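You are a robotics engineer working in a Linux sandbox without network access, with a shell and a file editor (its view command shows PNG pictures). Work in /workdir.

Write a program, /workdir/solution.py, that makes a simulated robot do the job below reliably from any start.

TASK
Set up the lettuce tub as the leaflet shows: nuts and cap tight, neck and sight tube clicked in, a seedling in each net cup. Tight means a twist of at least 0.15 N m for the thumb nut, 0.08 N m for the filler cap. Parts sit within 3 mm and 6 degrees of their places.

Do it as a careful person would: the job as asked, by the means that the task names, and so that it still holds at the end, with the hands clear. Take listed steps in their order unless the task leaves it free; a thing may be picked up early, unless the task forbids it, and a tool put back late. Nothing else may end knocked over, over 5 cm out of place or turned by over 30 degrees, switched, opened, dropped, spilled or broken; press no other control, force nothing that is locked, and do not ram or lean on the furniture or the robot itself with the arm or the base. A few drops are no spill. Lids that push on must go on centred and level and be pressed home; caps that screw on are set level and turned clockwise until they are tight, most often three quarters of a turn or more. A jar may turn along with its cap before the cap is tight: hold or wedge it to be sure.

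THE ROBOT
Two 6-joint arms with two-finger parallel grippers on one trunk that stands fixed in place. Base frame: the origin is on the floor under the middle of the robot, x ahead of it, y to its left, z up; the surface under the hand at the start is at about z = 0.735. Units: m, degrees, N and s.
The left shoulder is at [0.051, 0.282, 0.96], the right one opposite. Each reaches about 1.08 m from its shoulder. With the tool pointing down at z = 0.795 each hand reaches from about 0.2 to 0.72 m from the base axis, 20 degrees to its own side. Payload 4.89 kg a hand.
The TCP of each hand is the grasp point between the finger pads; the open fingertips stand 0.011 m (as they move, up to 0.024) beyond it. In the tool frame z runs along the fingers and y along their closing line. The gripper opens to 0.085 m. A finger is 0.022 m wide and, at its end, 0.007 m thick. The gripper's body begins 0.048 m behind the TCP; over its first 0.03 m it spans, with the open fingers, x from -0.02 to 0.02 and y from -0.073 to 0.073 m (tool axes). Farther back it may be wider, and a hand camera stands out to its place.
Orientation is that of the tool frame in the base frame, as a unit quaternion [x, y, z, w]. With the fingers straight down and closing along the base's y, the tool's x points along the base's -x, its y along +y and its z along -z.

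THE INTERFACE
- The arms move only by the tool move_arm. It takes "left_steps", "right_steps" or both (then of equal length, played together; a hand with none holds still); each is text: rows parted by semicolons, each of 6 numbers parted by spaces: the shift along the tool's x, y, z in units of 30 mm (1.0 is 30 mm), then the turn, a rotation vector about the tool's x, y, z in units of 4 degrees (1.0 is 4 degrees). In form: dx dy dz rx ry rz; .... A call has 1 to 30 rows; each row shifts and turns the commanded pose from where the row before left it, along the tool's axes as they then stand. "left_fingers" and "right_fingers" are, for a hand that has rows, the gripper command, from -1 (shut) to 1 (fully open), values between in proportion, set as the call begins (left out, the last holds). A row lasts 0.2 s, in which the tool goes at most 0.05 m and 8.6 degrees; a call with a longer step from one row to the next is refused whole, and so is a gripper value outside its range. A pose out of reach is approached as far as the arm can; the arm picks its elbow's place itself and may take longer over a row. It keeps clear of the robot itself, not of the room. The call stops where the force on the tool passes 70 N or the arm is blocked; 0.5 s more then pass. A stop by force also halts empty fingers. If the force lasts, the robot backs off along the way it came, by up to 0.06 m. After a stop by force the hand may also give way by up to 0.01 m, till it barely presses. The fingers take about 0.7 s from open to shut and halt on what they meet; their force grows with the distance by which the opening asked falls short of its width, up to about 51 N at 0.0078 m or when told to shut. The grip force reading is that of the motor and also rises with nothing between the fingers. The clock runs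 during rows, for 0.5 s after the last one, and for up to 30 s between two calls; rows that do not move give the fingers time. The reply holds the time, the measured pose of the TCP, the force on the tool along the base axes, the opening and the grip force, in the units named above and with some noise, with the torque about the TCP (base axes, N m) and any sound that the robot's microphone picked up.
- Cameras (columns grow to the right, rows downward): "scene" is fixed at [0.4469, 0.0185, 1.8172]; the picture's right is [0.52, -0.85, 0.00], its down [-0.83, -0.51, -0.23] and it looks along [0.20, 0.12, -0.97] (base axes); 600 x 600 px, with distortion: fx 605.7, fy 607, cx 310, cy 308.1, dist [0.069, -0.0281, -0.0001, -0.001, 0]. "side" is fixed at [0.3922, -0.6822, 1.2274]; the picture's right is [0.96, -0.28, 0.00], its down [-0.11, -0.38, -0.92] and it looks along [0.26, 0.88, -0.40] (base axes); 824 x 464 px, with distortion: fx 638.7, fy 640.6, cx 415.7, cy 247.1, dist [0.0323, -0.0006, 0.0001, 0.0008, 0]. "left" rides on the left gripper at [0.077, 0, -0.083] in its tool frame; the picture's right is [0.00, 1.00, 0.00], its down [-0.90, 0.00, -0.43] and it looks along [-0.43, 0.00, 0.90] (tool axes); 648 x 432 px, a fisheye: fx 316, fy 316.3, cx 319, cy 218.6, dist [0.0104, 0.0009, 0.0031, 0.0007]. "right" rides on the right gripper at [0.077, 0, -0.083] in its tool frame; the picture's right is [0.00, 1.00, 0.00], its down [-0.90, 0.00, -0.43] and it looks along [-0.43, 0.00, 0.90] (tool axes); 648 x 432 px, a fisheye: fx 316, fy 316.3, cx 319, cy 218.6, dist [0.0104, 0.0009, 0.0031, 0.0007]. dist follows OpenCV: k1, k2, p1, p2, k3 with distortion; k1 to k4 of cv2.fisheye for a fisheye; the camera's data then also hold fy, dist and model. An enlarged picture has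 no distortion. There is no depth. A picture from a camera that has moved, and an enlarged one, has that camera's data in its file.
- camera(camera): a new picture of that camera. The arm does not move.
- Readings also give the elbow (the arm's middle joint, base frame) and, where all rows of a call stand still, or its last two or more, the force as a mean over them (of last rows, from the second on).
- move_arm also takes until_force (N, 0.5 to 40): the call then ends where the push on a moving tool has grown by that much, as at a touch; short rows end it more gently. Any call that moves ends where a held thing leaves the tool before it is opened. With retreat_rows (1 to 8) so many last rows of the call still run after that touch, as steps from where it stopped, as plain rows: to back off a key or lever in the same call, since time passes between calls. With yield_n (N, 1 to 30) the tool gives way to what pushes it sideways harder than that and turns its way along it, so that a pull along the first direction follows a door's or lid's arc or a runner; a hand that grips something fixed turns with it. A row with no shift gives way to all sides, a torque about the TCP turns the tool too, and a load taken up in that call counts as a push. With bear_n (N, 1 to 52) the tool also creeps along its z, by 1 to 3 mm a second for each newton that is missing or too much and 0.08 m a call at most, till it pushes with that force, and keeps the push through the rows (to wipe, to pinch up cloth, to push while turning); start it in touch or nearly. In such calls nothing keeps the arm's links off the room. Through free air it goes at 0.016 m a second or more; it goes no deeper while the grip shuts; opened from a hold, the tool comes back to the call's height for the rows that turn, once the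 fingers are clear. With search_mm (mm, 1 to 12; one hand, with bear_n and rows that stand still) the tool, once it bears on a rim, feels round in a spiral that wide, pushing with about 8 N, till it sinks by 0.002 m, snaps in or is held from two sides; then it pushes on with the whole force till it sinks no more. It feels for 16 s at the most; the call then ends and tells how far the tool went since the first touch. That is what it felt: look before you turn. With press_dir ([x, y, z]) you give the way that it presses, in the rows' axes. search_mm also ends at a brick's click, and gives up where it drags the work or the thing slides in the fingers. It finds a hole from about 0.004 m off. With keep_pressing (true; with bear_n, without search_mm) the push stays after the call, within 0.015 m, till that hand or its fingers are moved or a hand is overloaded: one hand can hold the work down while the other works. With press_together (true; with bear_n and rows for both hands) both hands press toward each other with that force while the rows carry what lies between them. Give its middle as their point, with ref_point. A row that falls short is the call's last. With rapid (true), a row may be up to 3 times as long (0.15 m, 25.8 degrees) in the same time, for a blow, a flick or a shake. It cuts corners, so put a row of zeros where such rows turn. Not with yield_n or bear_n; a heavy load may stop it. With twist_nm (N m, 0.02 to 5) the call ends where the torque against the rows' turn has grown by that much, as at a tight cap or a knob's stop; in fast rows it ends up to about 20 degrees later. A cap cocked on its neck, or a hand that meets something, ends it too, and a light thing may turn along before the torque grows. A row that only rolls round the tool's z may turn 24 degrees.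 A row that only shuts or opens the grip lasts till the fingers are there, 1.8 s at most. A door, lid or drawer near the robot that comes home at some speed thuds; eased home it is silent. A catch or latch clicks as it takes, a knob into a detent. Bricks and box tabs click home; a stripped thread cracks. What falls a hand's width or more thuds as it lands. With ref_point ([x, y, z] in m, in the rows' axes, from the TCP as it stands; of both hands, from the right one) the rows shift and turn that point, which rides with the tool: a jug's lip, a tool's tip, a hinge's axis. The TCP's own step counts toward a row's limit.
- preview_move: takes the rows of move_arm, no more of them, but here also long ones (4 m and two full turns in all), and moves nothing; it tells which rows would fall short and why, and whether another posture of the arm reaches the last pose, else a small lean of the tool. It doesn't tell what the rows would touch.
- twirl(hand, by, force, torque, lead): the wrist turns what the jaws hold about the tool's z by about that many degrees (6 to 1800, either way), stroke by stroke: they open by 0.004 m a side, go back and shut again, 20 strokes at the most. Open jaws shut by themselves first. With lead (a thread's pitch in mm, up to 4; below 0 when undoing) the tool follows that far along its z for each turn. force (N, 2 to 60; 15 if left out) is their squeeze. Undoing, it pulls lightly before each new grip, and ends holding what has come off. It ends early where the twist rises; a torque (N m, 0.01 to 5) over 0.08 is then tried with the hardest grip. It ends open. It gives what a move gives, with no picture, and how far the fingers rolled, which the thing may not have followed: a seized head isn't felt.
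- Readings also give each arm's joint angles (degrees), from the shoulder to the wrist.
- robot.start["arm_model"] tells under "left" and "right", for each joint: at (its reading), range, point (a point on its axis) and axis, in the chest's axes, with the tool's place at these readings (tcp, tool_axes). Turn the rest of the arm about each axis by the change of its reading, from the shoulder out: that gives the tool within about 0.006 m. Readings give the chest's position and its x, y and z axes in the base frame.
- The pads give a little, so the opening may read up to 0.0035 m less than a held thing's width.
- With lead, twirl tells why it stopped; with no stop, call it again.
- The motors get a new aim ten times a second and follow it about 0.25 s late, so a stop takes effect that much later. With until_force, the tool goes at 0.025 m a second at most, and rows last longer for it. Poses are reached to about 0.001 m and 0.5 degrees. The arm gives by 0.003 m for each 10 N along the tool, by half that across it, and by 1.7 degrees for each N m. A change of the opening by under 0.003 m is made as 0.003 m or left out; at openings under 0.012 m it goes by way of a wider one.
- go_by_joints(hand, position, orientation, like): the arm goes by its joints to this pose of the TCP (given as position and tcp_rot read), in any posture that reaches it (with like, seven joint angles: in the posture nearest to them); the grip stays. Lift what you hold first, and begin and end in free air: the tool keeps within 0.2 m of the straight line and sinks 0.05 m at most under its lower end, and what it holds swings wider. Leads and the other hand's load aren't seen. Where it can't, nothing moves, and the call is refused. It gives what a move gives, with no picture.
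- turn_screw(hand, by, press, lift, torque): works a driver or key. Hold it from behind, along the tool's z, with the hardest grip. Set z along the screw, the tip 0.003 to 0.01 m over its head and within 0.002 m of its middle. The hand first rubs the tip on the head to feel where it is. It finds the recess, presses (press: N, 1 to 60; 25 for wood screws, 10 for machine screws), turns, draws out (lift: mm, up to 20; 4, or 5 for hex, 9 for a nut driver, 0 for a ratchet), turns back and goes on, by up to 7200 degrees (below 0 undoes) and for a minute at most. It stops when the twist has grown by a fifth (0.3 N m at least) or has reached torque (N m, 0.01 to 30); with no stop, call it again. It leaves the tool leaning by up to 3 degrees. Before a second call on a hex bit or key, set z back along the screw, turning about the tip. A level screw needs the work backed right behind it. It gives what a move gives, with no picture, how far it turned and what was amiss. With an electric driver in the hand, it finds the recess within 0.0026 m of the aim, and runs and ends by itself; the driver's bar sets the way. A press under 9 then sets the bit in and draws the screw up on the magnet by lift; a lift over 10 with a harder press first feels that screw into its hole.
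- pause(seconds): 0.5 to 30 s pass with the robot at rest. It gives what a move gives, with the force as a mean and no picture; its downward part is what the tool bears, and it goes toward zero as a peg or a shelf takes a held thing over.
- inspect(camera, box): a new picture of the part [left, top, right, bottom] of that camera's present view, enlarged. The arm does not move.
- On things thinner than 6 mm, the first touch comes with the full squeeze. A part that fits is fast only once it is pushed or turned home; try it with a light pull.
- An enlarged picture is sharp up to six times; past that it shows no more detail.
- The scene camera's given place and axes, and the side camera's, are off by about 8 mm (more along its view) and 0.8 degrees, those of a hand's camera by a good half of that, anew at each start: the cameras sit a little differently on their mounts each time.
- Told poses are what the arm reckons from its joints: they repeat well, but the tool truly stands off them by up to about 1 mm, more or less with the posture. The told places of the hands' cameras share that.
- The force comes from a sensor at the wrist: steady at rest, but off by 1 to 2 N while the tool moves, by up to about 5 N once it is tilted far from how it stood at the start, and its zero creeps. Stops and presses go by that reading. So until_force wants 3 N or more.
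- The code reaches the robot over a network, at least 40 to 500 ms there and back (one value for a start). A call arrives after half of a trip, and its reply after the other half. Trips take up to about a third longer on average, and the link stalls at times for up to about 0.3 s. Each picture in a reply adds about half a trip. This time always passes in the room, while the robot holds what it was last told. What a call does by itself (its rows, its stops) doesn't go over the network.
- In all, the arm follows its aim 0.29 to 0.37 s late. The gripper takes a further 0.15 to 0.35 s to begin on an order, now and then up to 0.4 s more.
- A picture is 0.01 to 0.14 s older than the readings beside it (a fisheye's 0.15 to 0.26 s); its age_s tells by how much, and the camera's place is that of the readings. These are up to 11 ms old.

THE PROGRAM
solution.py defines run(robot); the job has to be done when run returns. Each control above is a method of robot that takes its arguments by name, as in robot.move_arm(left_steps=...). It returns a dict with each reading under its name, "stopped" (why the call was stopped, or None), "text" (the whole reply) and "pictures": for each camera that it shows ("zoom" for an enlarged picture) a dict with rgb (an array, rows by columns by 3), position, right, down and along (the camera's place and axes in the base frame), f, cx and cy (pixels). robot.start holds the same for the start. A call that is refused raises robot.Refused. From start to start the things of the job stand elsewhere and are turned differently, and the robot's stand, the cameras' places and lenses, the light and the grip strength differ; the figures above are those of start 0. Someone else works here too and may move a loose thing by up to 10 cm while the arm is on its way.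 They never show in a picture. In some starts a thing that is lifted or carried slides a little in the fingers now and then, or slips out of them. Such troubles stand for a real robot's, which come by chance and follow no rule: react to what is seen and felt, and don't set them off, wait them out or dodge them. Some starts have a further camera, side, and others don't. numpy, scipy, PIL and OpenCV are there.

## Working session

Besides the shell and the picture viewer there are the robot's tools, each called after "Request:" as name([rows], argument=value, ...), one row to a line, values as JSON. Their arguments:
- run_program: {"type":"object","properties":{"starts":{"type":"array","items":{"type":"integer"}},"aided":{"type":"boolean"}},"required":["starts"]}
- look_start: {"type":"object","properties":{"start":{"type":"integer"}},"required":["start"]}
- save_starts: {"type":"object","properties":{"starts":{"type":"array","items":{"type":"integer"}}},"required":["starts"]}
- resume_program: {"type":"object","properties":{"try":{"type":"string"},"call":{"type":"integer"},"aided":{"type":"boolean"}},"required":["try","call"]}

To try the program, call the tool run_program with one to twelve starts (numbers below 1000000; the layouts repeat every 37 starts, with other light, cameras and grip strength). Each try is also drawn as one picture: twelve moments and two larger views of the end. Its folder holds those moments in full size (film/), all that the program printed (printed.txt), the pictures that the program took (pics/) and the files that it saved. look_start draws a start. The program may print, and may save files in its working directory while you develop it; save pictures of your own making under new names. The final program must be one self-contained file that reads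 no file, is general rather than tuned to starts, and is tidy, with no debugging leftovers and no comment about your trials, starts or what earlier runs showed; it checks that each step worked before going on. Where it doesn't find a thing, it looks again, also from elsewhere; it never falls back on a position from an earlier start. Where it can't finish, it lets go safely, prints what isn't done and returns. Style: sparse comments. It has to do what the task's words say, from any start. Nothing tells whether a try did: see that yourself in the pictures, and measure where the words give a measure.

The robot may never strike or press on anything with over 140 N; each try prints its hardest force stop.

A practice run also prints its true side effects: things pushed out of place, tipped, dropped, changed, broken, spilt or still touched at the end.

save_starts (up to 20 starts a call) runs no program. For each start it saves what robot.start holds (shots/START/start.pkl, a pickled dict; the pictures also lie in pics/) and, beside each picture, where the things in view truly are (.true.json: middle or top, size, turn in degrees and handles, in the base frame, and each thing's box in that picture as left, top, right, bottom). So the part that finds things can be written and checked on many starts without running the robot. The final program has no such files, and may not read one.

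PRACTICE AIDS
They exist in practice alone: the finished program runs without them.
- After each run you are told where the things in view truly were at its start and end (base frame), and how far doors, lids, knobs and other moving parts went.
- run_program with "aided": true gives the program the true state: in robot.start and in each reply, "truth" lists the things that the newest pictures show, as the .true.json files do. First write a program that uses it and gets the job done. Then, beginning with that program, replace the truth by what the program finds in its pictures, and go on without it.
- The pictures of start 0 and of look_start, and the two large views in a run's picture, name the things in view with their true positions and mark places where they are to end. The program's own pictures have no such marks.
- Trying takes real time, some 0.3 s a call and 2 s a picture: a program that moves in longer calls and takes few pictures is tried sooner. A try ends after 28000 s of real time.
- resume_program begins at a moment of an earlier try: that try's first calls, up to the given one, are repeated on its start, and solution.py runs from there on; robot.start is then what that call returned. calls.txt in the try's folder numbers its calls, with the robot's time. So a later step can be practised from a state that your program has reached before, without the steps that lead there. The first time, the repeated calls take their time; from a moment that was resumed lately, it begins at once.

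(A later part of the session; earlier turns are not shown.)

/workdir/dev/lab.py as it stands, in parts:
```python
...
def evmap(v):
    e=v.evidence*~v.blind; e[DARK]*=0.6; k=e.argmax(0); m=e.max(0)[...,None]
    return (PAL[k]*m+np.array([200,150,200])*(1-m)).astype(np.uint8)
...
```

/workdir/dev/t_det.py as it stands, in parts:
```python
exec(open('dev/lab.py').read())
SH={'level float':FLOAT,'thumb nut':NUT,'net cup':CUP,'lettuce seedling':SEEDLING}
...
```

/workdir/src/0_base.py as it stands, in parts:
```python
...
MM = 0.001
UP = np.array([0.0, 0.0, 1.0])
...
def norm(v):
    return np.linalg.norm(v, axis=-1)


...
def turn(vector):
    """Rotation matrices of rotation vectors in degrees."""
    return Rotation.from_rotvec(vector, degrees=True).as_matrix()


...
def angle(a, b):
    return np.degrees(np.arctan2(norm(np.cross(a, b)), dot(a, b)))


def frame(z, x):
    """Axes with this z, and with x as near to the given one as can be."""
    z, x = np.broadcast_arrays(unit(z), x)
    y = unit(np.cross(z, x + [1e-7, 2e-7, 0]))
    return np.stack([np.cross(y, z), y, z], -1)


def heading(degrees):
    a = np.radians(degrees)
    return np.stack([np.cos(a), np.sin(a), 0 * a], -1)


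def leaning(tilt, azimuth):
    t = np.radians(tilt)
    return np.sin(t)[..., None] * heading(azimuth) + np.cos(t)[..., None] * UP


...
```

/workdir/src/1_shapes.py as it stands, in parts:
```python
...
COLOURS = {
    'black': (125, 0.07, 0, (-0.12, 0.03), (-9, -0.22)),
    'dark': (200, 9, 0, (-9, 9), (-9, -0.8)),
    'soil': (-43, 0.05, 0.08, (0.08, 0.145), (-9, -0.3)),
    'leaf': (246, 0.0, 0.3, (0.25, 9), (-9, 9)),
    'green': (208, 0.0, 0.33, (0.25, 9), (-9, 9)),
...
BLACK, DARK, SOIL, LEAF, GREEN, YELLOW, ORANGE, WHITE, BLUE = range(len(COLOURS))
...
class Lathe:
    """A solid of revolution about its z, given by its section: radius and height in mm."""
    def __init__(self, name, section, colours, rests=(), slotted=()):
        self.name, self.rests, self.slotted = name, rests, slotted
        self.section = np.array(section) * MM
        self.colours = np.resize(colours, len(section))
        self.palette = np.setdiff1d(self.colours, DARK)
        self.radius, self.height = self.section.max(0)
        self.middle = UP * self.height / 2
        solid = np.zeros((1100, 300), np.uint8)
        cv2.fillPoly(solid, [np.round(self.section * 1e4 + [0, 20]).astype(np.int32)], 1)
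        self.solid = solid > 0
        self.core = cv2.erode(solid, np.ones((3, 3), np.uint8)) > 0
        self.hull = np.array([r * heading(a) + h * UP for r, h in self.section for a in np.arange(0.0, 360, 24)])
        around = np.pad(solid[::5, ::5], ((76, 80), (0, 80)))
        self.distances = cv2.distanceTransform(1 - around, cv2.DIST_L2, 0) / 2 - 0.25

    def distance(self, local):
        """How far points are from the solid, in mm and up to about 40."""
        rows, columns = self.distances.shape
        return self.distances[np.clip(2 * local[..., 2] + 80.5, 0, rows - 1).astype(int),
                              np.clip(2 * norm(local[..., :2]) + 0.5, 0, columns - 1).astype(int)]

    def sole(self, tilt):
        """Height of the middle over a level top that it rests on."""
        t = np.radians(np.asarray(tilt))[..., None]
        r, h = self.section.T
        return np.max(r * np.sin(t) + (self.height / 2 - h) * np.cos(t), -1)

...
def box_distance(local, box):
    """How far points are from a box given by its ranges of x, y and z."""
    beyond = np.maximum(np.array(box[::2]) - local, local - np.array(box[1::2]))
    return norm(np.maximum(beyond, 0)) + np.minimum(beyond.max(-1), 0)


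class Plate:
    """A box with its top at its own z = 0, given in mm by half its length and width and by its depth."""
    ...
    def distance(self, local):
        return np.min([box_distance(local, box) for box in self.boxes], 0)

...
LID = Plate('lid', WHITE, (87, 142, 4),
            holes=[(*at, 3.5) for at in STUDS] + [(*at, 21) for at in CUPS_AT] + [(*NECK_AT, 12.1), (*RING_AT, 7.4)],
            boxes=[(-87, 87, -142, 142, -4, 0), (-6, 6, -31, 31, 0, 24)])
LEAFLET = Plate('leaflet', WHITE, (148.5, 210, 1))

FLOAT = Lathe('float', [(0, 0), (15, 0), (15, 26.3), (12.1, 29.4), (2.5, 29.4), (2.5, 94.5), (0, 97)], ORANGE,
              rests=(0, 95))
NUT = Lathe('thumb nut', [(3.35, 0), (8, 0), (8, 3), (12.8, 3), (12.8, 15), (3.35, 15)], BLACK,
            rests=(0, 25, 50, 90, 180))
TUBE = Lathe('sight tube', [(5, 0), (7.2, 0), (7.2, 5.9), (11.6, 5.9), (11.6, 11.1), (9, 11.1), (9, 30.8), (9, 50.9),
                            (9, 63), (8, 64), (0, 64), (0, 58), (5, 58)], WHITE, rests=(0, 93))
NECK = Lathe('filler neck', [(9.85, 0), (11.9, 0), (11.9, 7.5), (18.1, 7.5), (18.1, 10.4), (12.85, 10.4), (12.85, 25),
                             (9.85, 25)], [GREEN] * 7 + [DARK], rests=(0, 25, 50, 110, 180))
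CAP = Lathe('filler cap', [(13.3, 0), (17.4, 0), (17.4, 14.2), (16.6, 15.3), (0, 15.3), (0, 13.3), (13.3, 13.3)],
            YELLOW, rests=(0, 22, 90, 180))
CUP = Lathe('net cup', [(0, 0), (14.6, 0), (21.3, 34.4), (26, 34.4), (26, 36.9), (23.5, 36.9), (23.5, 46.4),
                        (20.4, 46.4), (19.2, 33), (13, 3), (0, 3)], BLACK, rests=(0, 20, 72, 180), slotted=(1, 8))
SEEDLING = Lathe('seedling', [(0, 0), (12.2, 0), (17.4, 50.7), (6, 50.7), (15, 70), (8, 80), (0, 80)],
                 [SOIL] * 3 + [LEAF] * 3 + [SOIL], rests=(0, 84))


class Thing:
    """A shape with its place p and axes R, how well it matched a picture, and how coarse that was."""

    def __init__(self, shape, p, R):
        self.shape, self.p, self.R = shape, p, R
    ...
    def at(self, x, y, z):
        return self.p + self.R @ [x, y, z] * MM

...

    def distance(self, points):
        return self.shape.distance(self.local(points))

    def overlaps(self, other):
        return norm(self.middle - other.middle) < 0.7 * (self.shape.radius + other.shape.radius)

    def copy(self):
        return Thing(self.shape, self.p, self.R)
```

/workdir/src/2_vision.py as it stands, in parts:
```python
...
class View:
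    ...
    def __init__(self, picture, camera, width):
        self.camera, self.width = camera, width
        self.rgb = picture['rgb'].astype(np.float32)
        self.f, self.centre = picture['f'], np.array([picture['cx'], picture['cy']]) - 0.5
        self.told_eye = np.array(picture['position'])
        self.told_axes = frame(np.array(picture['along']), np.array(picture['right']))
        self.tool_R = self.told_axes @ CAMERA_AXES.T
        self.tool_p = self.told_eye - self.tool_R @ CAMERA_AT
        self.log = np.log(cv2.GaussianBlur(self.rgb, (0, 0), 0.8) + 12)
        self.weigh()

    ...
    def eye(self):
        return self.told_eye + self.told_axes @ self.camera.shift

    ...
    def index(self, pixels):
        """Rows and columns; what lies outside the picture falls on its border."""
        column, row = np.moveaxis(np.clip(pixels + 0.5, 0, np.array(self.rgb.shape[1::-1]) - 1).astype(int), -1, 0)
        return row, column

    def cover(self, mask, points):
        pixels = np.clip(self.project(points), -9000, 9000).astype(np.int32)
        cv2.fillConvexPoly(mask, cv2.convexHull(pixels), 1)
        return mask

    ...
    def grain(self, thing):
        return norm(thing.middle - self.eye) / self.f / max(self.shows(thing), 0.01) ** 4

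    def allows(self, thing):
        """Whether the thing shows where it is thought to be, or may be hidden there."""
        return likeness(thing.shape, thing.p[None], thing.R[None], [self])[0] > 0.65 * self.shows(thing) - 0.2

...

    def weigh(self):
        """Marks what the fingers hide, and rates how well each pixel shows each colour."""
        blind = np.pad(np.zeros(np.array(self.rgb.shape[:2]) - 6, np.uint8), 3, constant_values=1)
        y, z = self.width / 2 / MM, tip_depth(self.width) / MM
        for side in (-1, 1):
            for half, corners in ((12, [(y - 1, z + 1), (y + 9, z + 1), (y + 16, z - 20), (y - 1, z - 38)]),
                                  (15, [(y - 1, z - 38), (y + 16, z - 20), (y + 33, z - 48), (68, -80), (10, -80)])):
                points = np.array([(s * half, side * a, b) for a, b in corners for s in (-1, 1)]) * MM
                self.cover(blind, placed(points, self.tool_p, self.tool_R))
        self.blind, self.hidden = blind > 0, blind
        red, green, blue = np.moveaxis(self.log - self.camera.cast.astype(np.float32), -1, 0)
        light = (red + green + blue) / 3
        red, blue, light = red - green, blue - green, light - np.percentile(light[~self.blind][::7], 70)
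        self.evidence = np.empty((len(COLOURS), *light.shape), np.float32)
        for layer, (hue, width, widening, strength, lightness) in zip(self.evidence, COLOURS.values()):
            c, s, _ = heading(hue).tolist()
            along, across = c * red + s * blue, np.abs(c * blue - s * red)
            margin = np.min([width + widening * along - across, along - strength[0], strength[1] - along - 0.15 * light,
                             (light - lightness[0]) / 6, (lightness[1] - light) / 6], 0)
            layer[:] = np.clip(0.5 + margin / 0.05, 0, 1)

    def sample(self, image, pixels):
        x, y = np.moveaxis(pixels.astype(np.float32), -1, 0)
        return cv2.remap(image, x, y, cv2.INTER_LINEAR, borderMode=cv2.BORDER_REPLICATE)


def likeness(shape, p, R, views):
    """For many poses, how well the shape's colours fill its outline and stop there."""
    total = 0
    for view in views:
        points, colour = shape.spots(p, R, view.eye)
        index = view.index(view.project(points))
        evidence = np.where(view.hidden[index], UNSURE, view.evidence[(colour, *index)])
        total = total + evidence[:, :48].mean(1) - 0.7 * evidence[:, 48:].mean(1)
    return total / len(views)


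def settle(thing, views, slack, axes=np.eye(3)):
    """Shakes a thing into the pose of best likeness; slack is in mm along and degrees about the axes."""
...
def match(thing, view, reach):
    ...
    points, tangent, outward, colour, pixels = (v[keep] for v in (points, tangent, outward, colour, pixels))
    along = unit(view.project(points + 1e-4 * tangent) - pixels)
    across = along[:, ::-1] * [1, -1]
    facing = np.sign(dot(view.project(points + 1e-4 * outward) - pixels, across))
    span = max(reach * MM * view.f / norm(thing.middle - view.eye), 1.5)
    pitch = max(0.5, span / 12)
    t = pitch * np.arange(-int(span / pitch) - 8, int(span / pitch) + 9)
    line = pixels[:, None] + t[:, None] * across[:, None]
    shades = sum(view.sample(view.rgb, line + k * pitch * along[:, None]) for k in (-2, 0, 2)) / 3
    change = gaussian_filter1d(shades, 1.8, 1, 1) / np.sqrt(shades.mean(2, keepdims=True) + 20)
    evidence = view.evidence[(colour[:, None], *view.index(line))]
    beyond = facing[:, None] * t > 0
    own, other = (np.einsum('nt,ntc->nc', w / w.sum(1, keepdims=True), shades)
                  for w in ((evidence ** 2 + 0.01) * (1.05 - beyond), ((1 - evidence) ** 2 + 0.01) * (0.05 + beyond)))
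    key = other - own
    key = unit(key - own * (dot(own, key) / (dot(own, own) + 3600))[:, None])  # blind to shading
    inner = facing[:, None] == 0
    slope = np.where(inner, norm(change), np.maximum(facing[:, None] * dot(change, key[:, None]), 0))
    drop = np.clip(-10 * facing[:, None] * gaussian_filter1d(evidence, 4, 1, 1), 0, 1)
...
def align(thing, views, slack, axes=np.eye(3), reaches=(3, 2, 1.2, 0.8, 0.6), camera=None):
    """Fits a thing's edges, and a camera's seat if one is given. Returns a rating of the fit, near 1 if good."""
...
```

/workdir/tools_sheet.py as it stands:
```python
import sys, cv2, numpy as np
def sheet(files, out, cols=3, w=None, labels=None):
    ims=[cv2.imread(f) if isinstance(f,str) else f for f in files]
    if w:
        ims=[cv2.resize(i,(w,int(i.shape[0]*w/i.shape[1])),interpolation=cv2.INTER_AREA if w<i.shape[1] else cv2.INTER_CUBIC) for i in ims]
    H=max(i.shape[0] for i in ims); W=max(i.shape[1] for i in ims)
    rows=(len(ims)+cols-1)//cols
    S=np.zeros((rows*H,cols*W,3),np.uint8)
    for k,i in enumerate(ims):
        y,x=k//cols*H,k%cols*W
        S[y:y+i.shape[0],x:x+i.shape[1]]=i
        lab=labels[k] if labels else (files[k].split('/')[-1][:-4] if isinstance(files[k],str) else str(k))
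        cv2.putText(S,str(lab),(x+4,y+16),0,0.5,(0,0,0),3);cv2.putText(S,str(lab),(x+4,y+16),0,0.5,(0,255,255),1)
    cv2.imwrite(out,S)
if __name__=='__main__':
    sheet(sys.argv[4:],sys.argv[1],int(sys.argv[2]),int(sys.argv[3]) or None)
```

```bash
cd /workdir && python3 - <<'EOF'
s=open('src/1_shapes.py').read()
s=s.replace("((76, 80), (0, 80))","((156, 160), (0, 160))").replace("2 * local[..., 2] + 80.5","2 * local[..., 2] + 160.5").replace("up to about 40","up to about 80")
s=s.replace("LEAFLET = Plate('leaflet', WHITE, (148.5, 210, 1))","LEAFLET = Plate('leaflet', WHITE, (148.5, 210, 1), boxes=[(-152, 152, -214, 214, -130, 3)])")
s=s.replace("""rests=(0, 84))
""","""rests=(0, 84))

# what shows of a cup in the lid, and of a seedling in a cup
COLLAR = Lathe('net cup', [(20.4, 34.4), (26, 34.4), (26, 36.9), (23.5, 36.9), (23.5, 46.4), (20.4, 46.4)], BLACK)
SPROUT = Lathe('seedling', [(0, 45), (16.8, 45), (17.4, 50.7), (6, 50.7), (15, 70), (8, 80), (0, 80)],
               SEEDLING.colours)
""")
s=s.replace("""    def distance(self, points):
        return self.shape.distance(self.local(points))
""","""    def distance(self, points):
        return self.shape.distance(self.local(points))

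    def seen_from(self, p, R):
        return Thing(self.shape, (self.p - p) @ R, R.T @ self.R)

    def carried_by(self, p, R):
        return Thing(self.shape, p + R @ self.p, R @ self.R)
""")
open('src/1_shapes.py','w').write(s)

s=open('src/2_vision.py').read()
s=s.replace("self.rgb = picture['rgb'].astype(np.float32)","self.rgb = np.ascontiguousarray(picture['rgb'], np.uint8)")
s=s.replace("        self.log = np.log(cv2.GaussianBlur(self.rgb, (0, 0), 0.8) + 12)\n","")
s=s.replace("""    def weigh(self):""","""    def log(self):
        return np.log(cv2.GaussianBlur(self.rgb.astype(np.float32), (0, 0), 0.8) + 12)

    def weigh(self):""").replace("np.moveaxis(self.log - ","np.moveaxis(self.log() - ")
s=s.replace("np.empty((len(COLOURS), *light.shape), np.float32)","np.empty((len(COLOURS), *light.shape), np.uint8)").replace("layer[:] = np.clip(0.5 + margin / 0.05, 0, 1)","layer[:] = 255 * np.clip(0.5 + margin / 0.05, 0, 1)")
s=s.replace("UNSURE, view.evidence[(colour, *index)])","UNSURE, view.evidence[(colour, *index)] / 255)").replace("evidence = view.evidence[(colour[:, None], *view.index(line))]","evidence = view.evidence[(colour[:, None], *view.index(line))] / 255")
s=s.replace("""    def sample(self, image, pixels):
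        x, y = np.moveaxis(pixels.astype(np.float32), -1, 0)
        return cv2.remap(image, x, y, cv2.INTER_LINEAR, borderMode=cv2.BORDER_REPLICATE)""","""    def sample(self, pixels):
        x, y = np.moveaxis(pixels.astype(np.float32), -1, 0)
        return cv2.remap(self.rgb, x, y, cv2.INTER_LINEAR, borderMode=cv2.BORDER_REPLICATE).astype(np.float32)""")
s=s.replace("view.sample(view.rgb, line + ","view.sample(line + ")
s+='''

def locate(shape, centre, spread, yaws, views):
    """Finds a level plate within some distance of a point, and turned by one of the yaws."""
    steps = np.arange(-spread, spread, 0.012)
    x, y, yaw = np.array(list(product(steps, steps, yaws))).T
    p, R = centre + np.c_[x, y, 0 * x], turn(yaw[:, None] * UP)
    scores = np.concatenate([likeness(shape, p[i:i + 2000], R[i:i + 2000], views) for i in range(0, len(p), 2000)])
    thing = Thing(shape, p[np.argmax(scores)], R[np.argmax(scores)])
    settle(thing, views, np.array([6, 6, 0.1, 0.01, 0.01, 4]))
    return thing
'''
s=s.replace("def locate(shape, centre, spread, yaws, views)","def locate(shape, centre, distance, yaws, views)").replace("np.arange(-spread, spread, 0.012)","np.arange(-distance, distance, 0.012)")
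open('src/2_vision.py','w').write(s)
s=open('dev/lab.py').read()
s=s.replace("e=v.evidence*~v.blind;","e=v.evidence/255*~v.blind;")
open('dev/lab.py','w').write(s)
EOF
cat > src/3_bench.py <<'EOF'


# ---------------------------------------------------------------- the bench

# Boxes in mm from the middle of the tub's rim: their ranges of x, y and z.
TABLE = (-385, 430, -650, 550, -999, -80)
BOARD = (-120, 210, -430, 430, -99, -71)
BASIN = (-85, 85, -140, 140, -99, -67.5)
CLOTH = (-95, 145, -650, -436, -99, -35)
RACK = (150, 190, -200, 200, -99, -61)
HOLDERS = [(150, 180, -308, -272, -99, -62), (147, 183, -397, -353, -99, -62)]
CLEATS = [(-100, -85, -82, 82, -99, -59), (85, 100, -82, 82, -99, -59), (-52, 52, -154, -140, -99, -59),
          (-52, 52, 140, 154, -99, -59)]
WALLS = [(425, 999, -999, 999, -999, 999), (-999, 999, 540, 999, -999, 999)]
FIXTURES = [TABLE, BOARD, CLOTH, RACK, *HOLDERS, *CLEATS, *WALLS]
COUNTS = {CUP: 6, SEEDLING: 6, FLOAT: 1, NECK: 1, CAP: 1, NUT: 2, TUBE: 1}
FLAT = np.array([1, 1, 0.02, 0.01, 0.01, 0.01])


def within(local, box, margin=0):
    x, y = local[..., 0], local[..., 1]
    return (x > box[0] - margin) & (x < box[1] + margin) & (y > box[2] - margin) & (y < box[3] + margin)


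def tilted(tilts, step):
    """Axes with these tilts, towards all sides; and the tilt of each."""
    tilts, azimuths = np.array([(t, a) for t in tilts for a in range(0, 360, step if t % 180 else 360)], float).T
    return frame(leaning(tilts, azimuths), heading(azimuths + 90)), tilts


class Bench:
    """What is known of the things on the table."""

    def __init__(self, tub):
        self.tub, self.lid, self.loose, self.fitted = tub, None, [], []
        self.leaflet = Thing(LEAFLET, tub.at(305, 15, 54), tub.R @ turn([0, -61.5, 0]))

    @property
    def closed(self):
        return self.lid in self.fitted

    def ground(self, points):
        local = self.tub.local(points)
        top = np.where(within(local, BOARD), BOARD[5], TABLE[5])
        return self.tub.p[2] + MM * np.where(within(local, BASIN), 5 if self.closed else BASIN[5], top)

    def clearance(self, points, *but):
        """How far points are from everything known, in mm and up to about 80."""
        local = self.tub.local(points)
        low, high = local.reshape(-1, 3).min(0), local.reshape(-1, 3).max(0)
        found = np.full(points.shape[:-1], 99.0)
        for box in FIXTURES:
            if np.all(box[::2] < high + 30) and np.all(box[1::2] > low - 30):
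                found = np.minimum(found, box_distance(local, box))
        for thing in {self.tub, self.leaflet, self.lid, *self.loose, *self.fitted} - {None, *but}:
            corners = self.tub.local(thing.hull)
            near = np.all((local > corners.min(0) - 80) & (local < corners.max(0) + 80), -1)
            found[near] = np.minimum(found[near], thing.distance(points[near]))
        return found

    def screen(self, view, *but):
        view.screen([t for t in self.loose + self.fitted if t not in but and t.shape is not LID])

    def guesses(self, shape, view):
        """Poses at rest for which the shape's middle lies among its colours."""
        stand = [self.tub.at(430, y, -80) for y in (-240, 270)]
        shut = view.cover(view.hidden.copy(), np.r_[1.06 * self.leaflet.hull - 0.06 * self.leaflet.p, stand])
        for white in {self.tub, self.lid} - {None} if shape is TUBE else ():
            view.cover(shut, white.hull)
        step = max(int(0.4 * min(shape.radius, 0.02) * view.f / (view.eye[2] - self.tub.p[2] + 0.07)), 3)
        near = cv2.blur(view.evidence[shape.palette].max(0) * (1 - shut), (3 * step, 3 * step))
        rays = view.rays(np.argwhere(near[::step, ::step] > 70)[:, ::-1] * float(step))
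        rays = rays[rays[:, 2] < -0.3][:, None]
        R, tilts = tilted(shape.rests, 30)
        floor = self.tub.p[2] + MM * (5 if self.closed else TABLE[5])
        for _ in range(3):
            middle = view.eye + rays * ((floor + shape.sole(tilts) - view.eye[2]) / rays[..., 2])[..., None]
            floor = self.ground(middle)
        local = self.tub.local(middle)
        seed, rest = np.nonzero(within(local, TABLE, -30) & ~within(local, CLOTH))
        return middle[seed, rest] - R[rest] @ shape.middle, R[rest]

    def best_pose(self, shape, p, R, scores, views):
        """Tries the ways of resting near the best guess, and lets the edges choose."""
        middle, axis, stereo = p + R @ shape.middle, R[..., 2], len(views) > 1
        upright = (axis[:, 2] > 0.99) & (np.abs(p[:, 2] - self.ground(p)) < MM)
        near = norm(middle - middle[np.argmax(scores)]) < 0.012 + shape.height / 4
        left, found = np.where(near & (scores > scores.max() - 0.35), scores + upright, -1), []
        while left.max() > 0 and len(found) < (8 if stereo else 4):
            i = np.argmax(left)
            left[upright if upright[i] else angle(axis, axis[i]) < (45 if stereo else 65)] = -1
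            thing = Thing(shape, p[i], R[i])
            slack = 3 * FLAT if upright[i] else np.array([3, 3, 3 if stereo else 1, 10, 10, 10])
            settle(thing, views, slack)
            edges = align(thing, views, slack / (1 if stereo else 3), reaches=(2, 1.2, 0.9, 0.7)[:3 + stereo])
            thing.score = likeness(shape, thing.p[None], thing.R[None], views)[0]
            found.append((thing.score + 0.3 * edges + upright[i] * (0.04 if stereo else 0.15), thing))
        return max(found, key=lambda v: v[0])[1]

    def keep(self, thing, view):
        self.screen(view)
        if not self.closed:
            view.cover(view.hidden, self.tub.hull)
        if view.allows(thing) and not any(thing.overlaps(other) for other in self.loose):
            self.loose.append(thing)

    def scan(self, view):
        """Brings the list of loose things up to date with a view."""
        known, self.loose = sorted(self.loose, key=lambda t: norm(t.middle - view.eye)), []
        view.screen([])
        for thing in [t for t in known if view.grain(t) > t.grain]:
            self.keep(thing, view)
        self.screen(view)
        guesses = {shape: self.guesses(shape, view) for shape, count in COUNTS.items()
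                   if count > sum(t.shape is shape for t in self.fitted)}
        for enough, shape in product((0.72, 0.55), guesses):
            p, R = guesses[shape]
            while len(p):
                scores = likeness(shape, p, R, [view])
                p, R, scores = (v[scores > 0.3] for v in (p, R, scores))
                if not len(p) or scores.max() < enough - 0.2:
                    break
                thing = self.best_pose(shape, p, R, scores, [view])
                if thing.score < enough:
                    break
                thing.grain = view.grain(thing)
                self.loose.append(thing)
                view.cover(view.hidden, thing.hull)
            guesses[shape] = p, R
        for thing in known:
            self.keep(thing, view)

    def stand_up(self, thing, views):
        """Refits a thing as standing straight on the ground."""
        thing.p, thing.R = thing.middle * [1, 1, 0] + self.ground(thing.p) * UP, np.eye(3)
        align(thing, views, 2 * FLAT, reaches=(2, 1.2, 0.8, 0.6))

    def study(self, thing, views):
        """Works out from two views how a thing lies."""
        shape = thing.shape
        for view in views:
            self.screen(view, thing)
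        R, _ = tilted((0, 20, 45, 70, 90, 110, 135, 180), 24)
        sight = thing.middle - views[-1].eye
        level = self.ground(thing.middle) + shape.height / 2 - thing.middle[2]
        shifts = np.r_[level, np.arange(-6, 13, 3) * MM][:, None] * sight / sight[2]
        p = (thing.middle + shifts[:, None] - R @ shape.middle).reshape(-1, 3)
        R = np.tile(R, (len(shifts), 1, 1))
        found = self.best_pose(shape, p, R, likeness(shape, p, R, views), views)
        thing.p, thing.R, thing.score = found.p, found.R, found.score
        if thing.tilt < 8 and abs(thing.p[2] - self.ground(thing.p)) < 4 * MM:
            self.stand_up(thing, views)
EOF
python3 dev/t_det.py 0 1 2 3 4 5 6 7 8 9 10 11 | grep -v 'cup 0' | cut -c1-220
```

```text
start 0 5.5s
   seedling* 0.77 t0 e3(0) | 0.70 t0 e3(0) | 0.68 t0 e2(0) | 0.81 t0 e3(0) | 0.56 t0 e6(0) | 0.78 t0 e14(0) | 0.78 t82 [165 177]
   float* 0.86 t92 [ -60 -179] | 0.73 t0 e1(0)   neck 0.92 t0 [ 203 -299]   cap 0.94 t0 [-231 -315]   nut 0.93 t37 e4(14) | 0.74 t0 e1(0)   tube 0.83 t92 [ 118 -292]
start 1 2.1s
   seedling 0.75 t0 e3(0) | 0.84 t0 e4(0) | 0.79 t0 e3(0) | 0.85 t0 e3(0) | 0.77 t0 e3(0) | 0.63 t0 e3(0)
   float 0.90 t0 e1(0)   neck 0.93 t0 [  88 -379]   cap 0.93 t0 [-168 -272]   nut 0.88 t0 e1(0) | 0.99 t25 e3(0)   tube 0.89 t93 [ 191 -498]
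start 2 1.9s
   seedling 0.90 t0 e3(0) | 0.74 t0 e3(0) | 0.83 t0 e3(0) | 0.85 t0 e4(0) | 0.80 t0 e4(0) | 0.64 t0 e5(0)
   float 0.90 t0 e1(0)   neck 0.87 t0 [ 166 -372]   cap 0.92 t0 [ -83 -271]   nut 0.94 t27 e3(0) | 0.93 t0 e1(0)   tube 0.93 t94 [ 240 -394]
start 3 2.2s
   seedling 0.82 t0 e2(0) | 0.67 t0 e2(0) | 0.84 t0 e2(0) | 0.89 t0 e4(0) | 0.81 t0 e2(0) | 0.76 t0 e3(0)
   float 0.92 t0 e1(0)   neck 0.83 t106 [ 245 -381]   cap 0.83 t0 [-108 -377]   nut 0.78 t0 e4(0) | 0.82 t0 e1(0)   tube 0.93 t93 [ 198 -243]
start 4 2.2s
   seedling 0.82 t0 e2(0) | 0.75 t0 e3(0) | 0.82 t0 e3(0) | 0.84 t0 e2(0) | 0.67 t0 e5(0) | 0.63 t84 [168 176]
   float 0.90 t0 e1(0)   neck 0.85 t0 [ 209 -385]   cap 0.91 t0 [ -80 -395]   nut 0.84 t0 e2(0) | 0.97 t23 e2(15)   tube 0.87 t93 [ 196 -276]
   MISSED [('lettuce seedling', array([169., 174., -29.]))]
start 5 1.7s
   seedling 0.81 t0 e4(0) | 0.80 t0 e3(0) | 0.75 t0 e3(0) | 0.80 t0 e2(0) | 0.65 t0 e3(0) | 0.66 t0 e3(0)
   float 0.98 t0 e2(0)   neck 0.88 t0 [ 121 -369]   cap 0.95 t13 [-130 -213]   nut 0.91 t33 e3(0) | 0.89 t0 e1(0)   tube 0.60 t94 [ 114 -289]
start 6 2.0s
   seedling* 0.67 t0 e5(0) | 0.68 t0 e4(0) | 0.77 t0 e4(0) | 0.78 t0 e4(0) | 0.68 t0 e11(0) | 0.69 t0 e11(0) | 0.77 t83 [163 176]
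   float 0.98 t90 e2(90)   neck 0.90 t0 [ 167 -371]   cap 0.95 t23 [-213 -221]   nut 1.00 t18 e3(0) | 0.97 t29 e3(0)   tube 0.90 t81 [ 223 -270]
start 7 2.1s
   seedling 0.76 t0 e4(0) | 0.71 t0 e4(0) | 0.73 t0 e4(0) | 0.79 t0 e3(0) | 0.59 t0 e6(0) | 0.56 t0 e3(0)
   float 0.93 t0 e1(0)   neck 0.86 t0 [ 204 -335]   cap 0.94 t0 [ -96 -291]   nut 0.98 t20 e4(0) | 0.95 t29 e5(0)   tube* 0.92 t84 [ 188 -416] | 0.63 t110 [ 263 -217]
start 8 2.2s
   seedling 0.68 t0 e3(0) | 0.69 t0 e3(0) | 0.80 t0 e3(0) | 0.85 t0 e2(0) | 0.69 t0 e5(0) | 0.66 t0 e9(0)
   float 0.93 t0 e1(0)   neck 0.84 t0 [ 212 -378]   cap 0.96 t0 [-267 -307]   nut 0.81 t38 e5(0) | 1.00 t19 e3(0)   tube 0.86 t90 [ 241 -319]
start 9 2.3s
   cup* 0.93 t0 e0(0) | 0.94 t0 e1(0) | 0.88 t0 e1(0) | 0.87 t0 e0(0) | 0.92 t0 e1(0)
   seedling* 0.77 t0 e5(0) | 0.80 t0 e3(0) | 0.84 t0 e3(0) | 0.83 t0 e3(0) | 0.84 t0 e12(0) | 0.78 t0 e10(0) | 0.76 t83 [166 181]
   float 0.89 t0 e1(0)   neck 0.67 t0 [ 225 -362]   cap 0.99 t0 [ -58 -393]   nut* 0.65 t0 [-189 -230] | 0.97 t25 e3(0) | 0.99 t20 e3(0) | 0.60 t91 [-189 -210] | 0.59 t94 [-202 -239]   tube 0.88 t90 [ 161 -251]
   MISSED [('net cup', array([-189., -228.,  -57.]))]
start 10 2.1s
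   seedling 0.73 t0 e3(0) | 0.80 t0 e3(0) | 0.68 t0 e3(0) | 0.82 t0 e2(0) | 0.70 t83 [184 135] | 0.67 t0 e9(0)
   float 0.94 t0 e1(0)   neck 0.91 t0 [ 199 -248]   cap 0.88 t0 [-245  -71]   nut 0.84 t0 e5(47) | 0.98 t21 e3(0)   tube 0.84 t82 [ 222 -403]
   MISSED [('lettuce seedling', array([171., 104., -30.]))]
start 11 1.8s
   seedling 0.91 t0 e3(0) | 0.70 t0 e2(0) | 0.60 t0 e4(0) | 0.84 t0 e3(0) | 0.80 t0 e4(0) | 0.64 t0 e2(0)
   float 0.77 t110 [ -51 -210]   neck 0.82 t0 [ 196 -368]   cap 0.87 t0 [-172 -258]   nut 1.00 t21 e3(0) | 0.99 t15 e4(0)   tube 0.96 t90 [ 161 -237]
   MISSED [('level float', array([ -79., -209.,  -23.]))]
```

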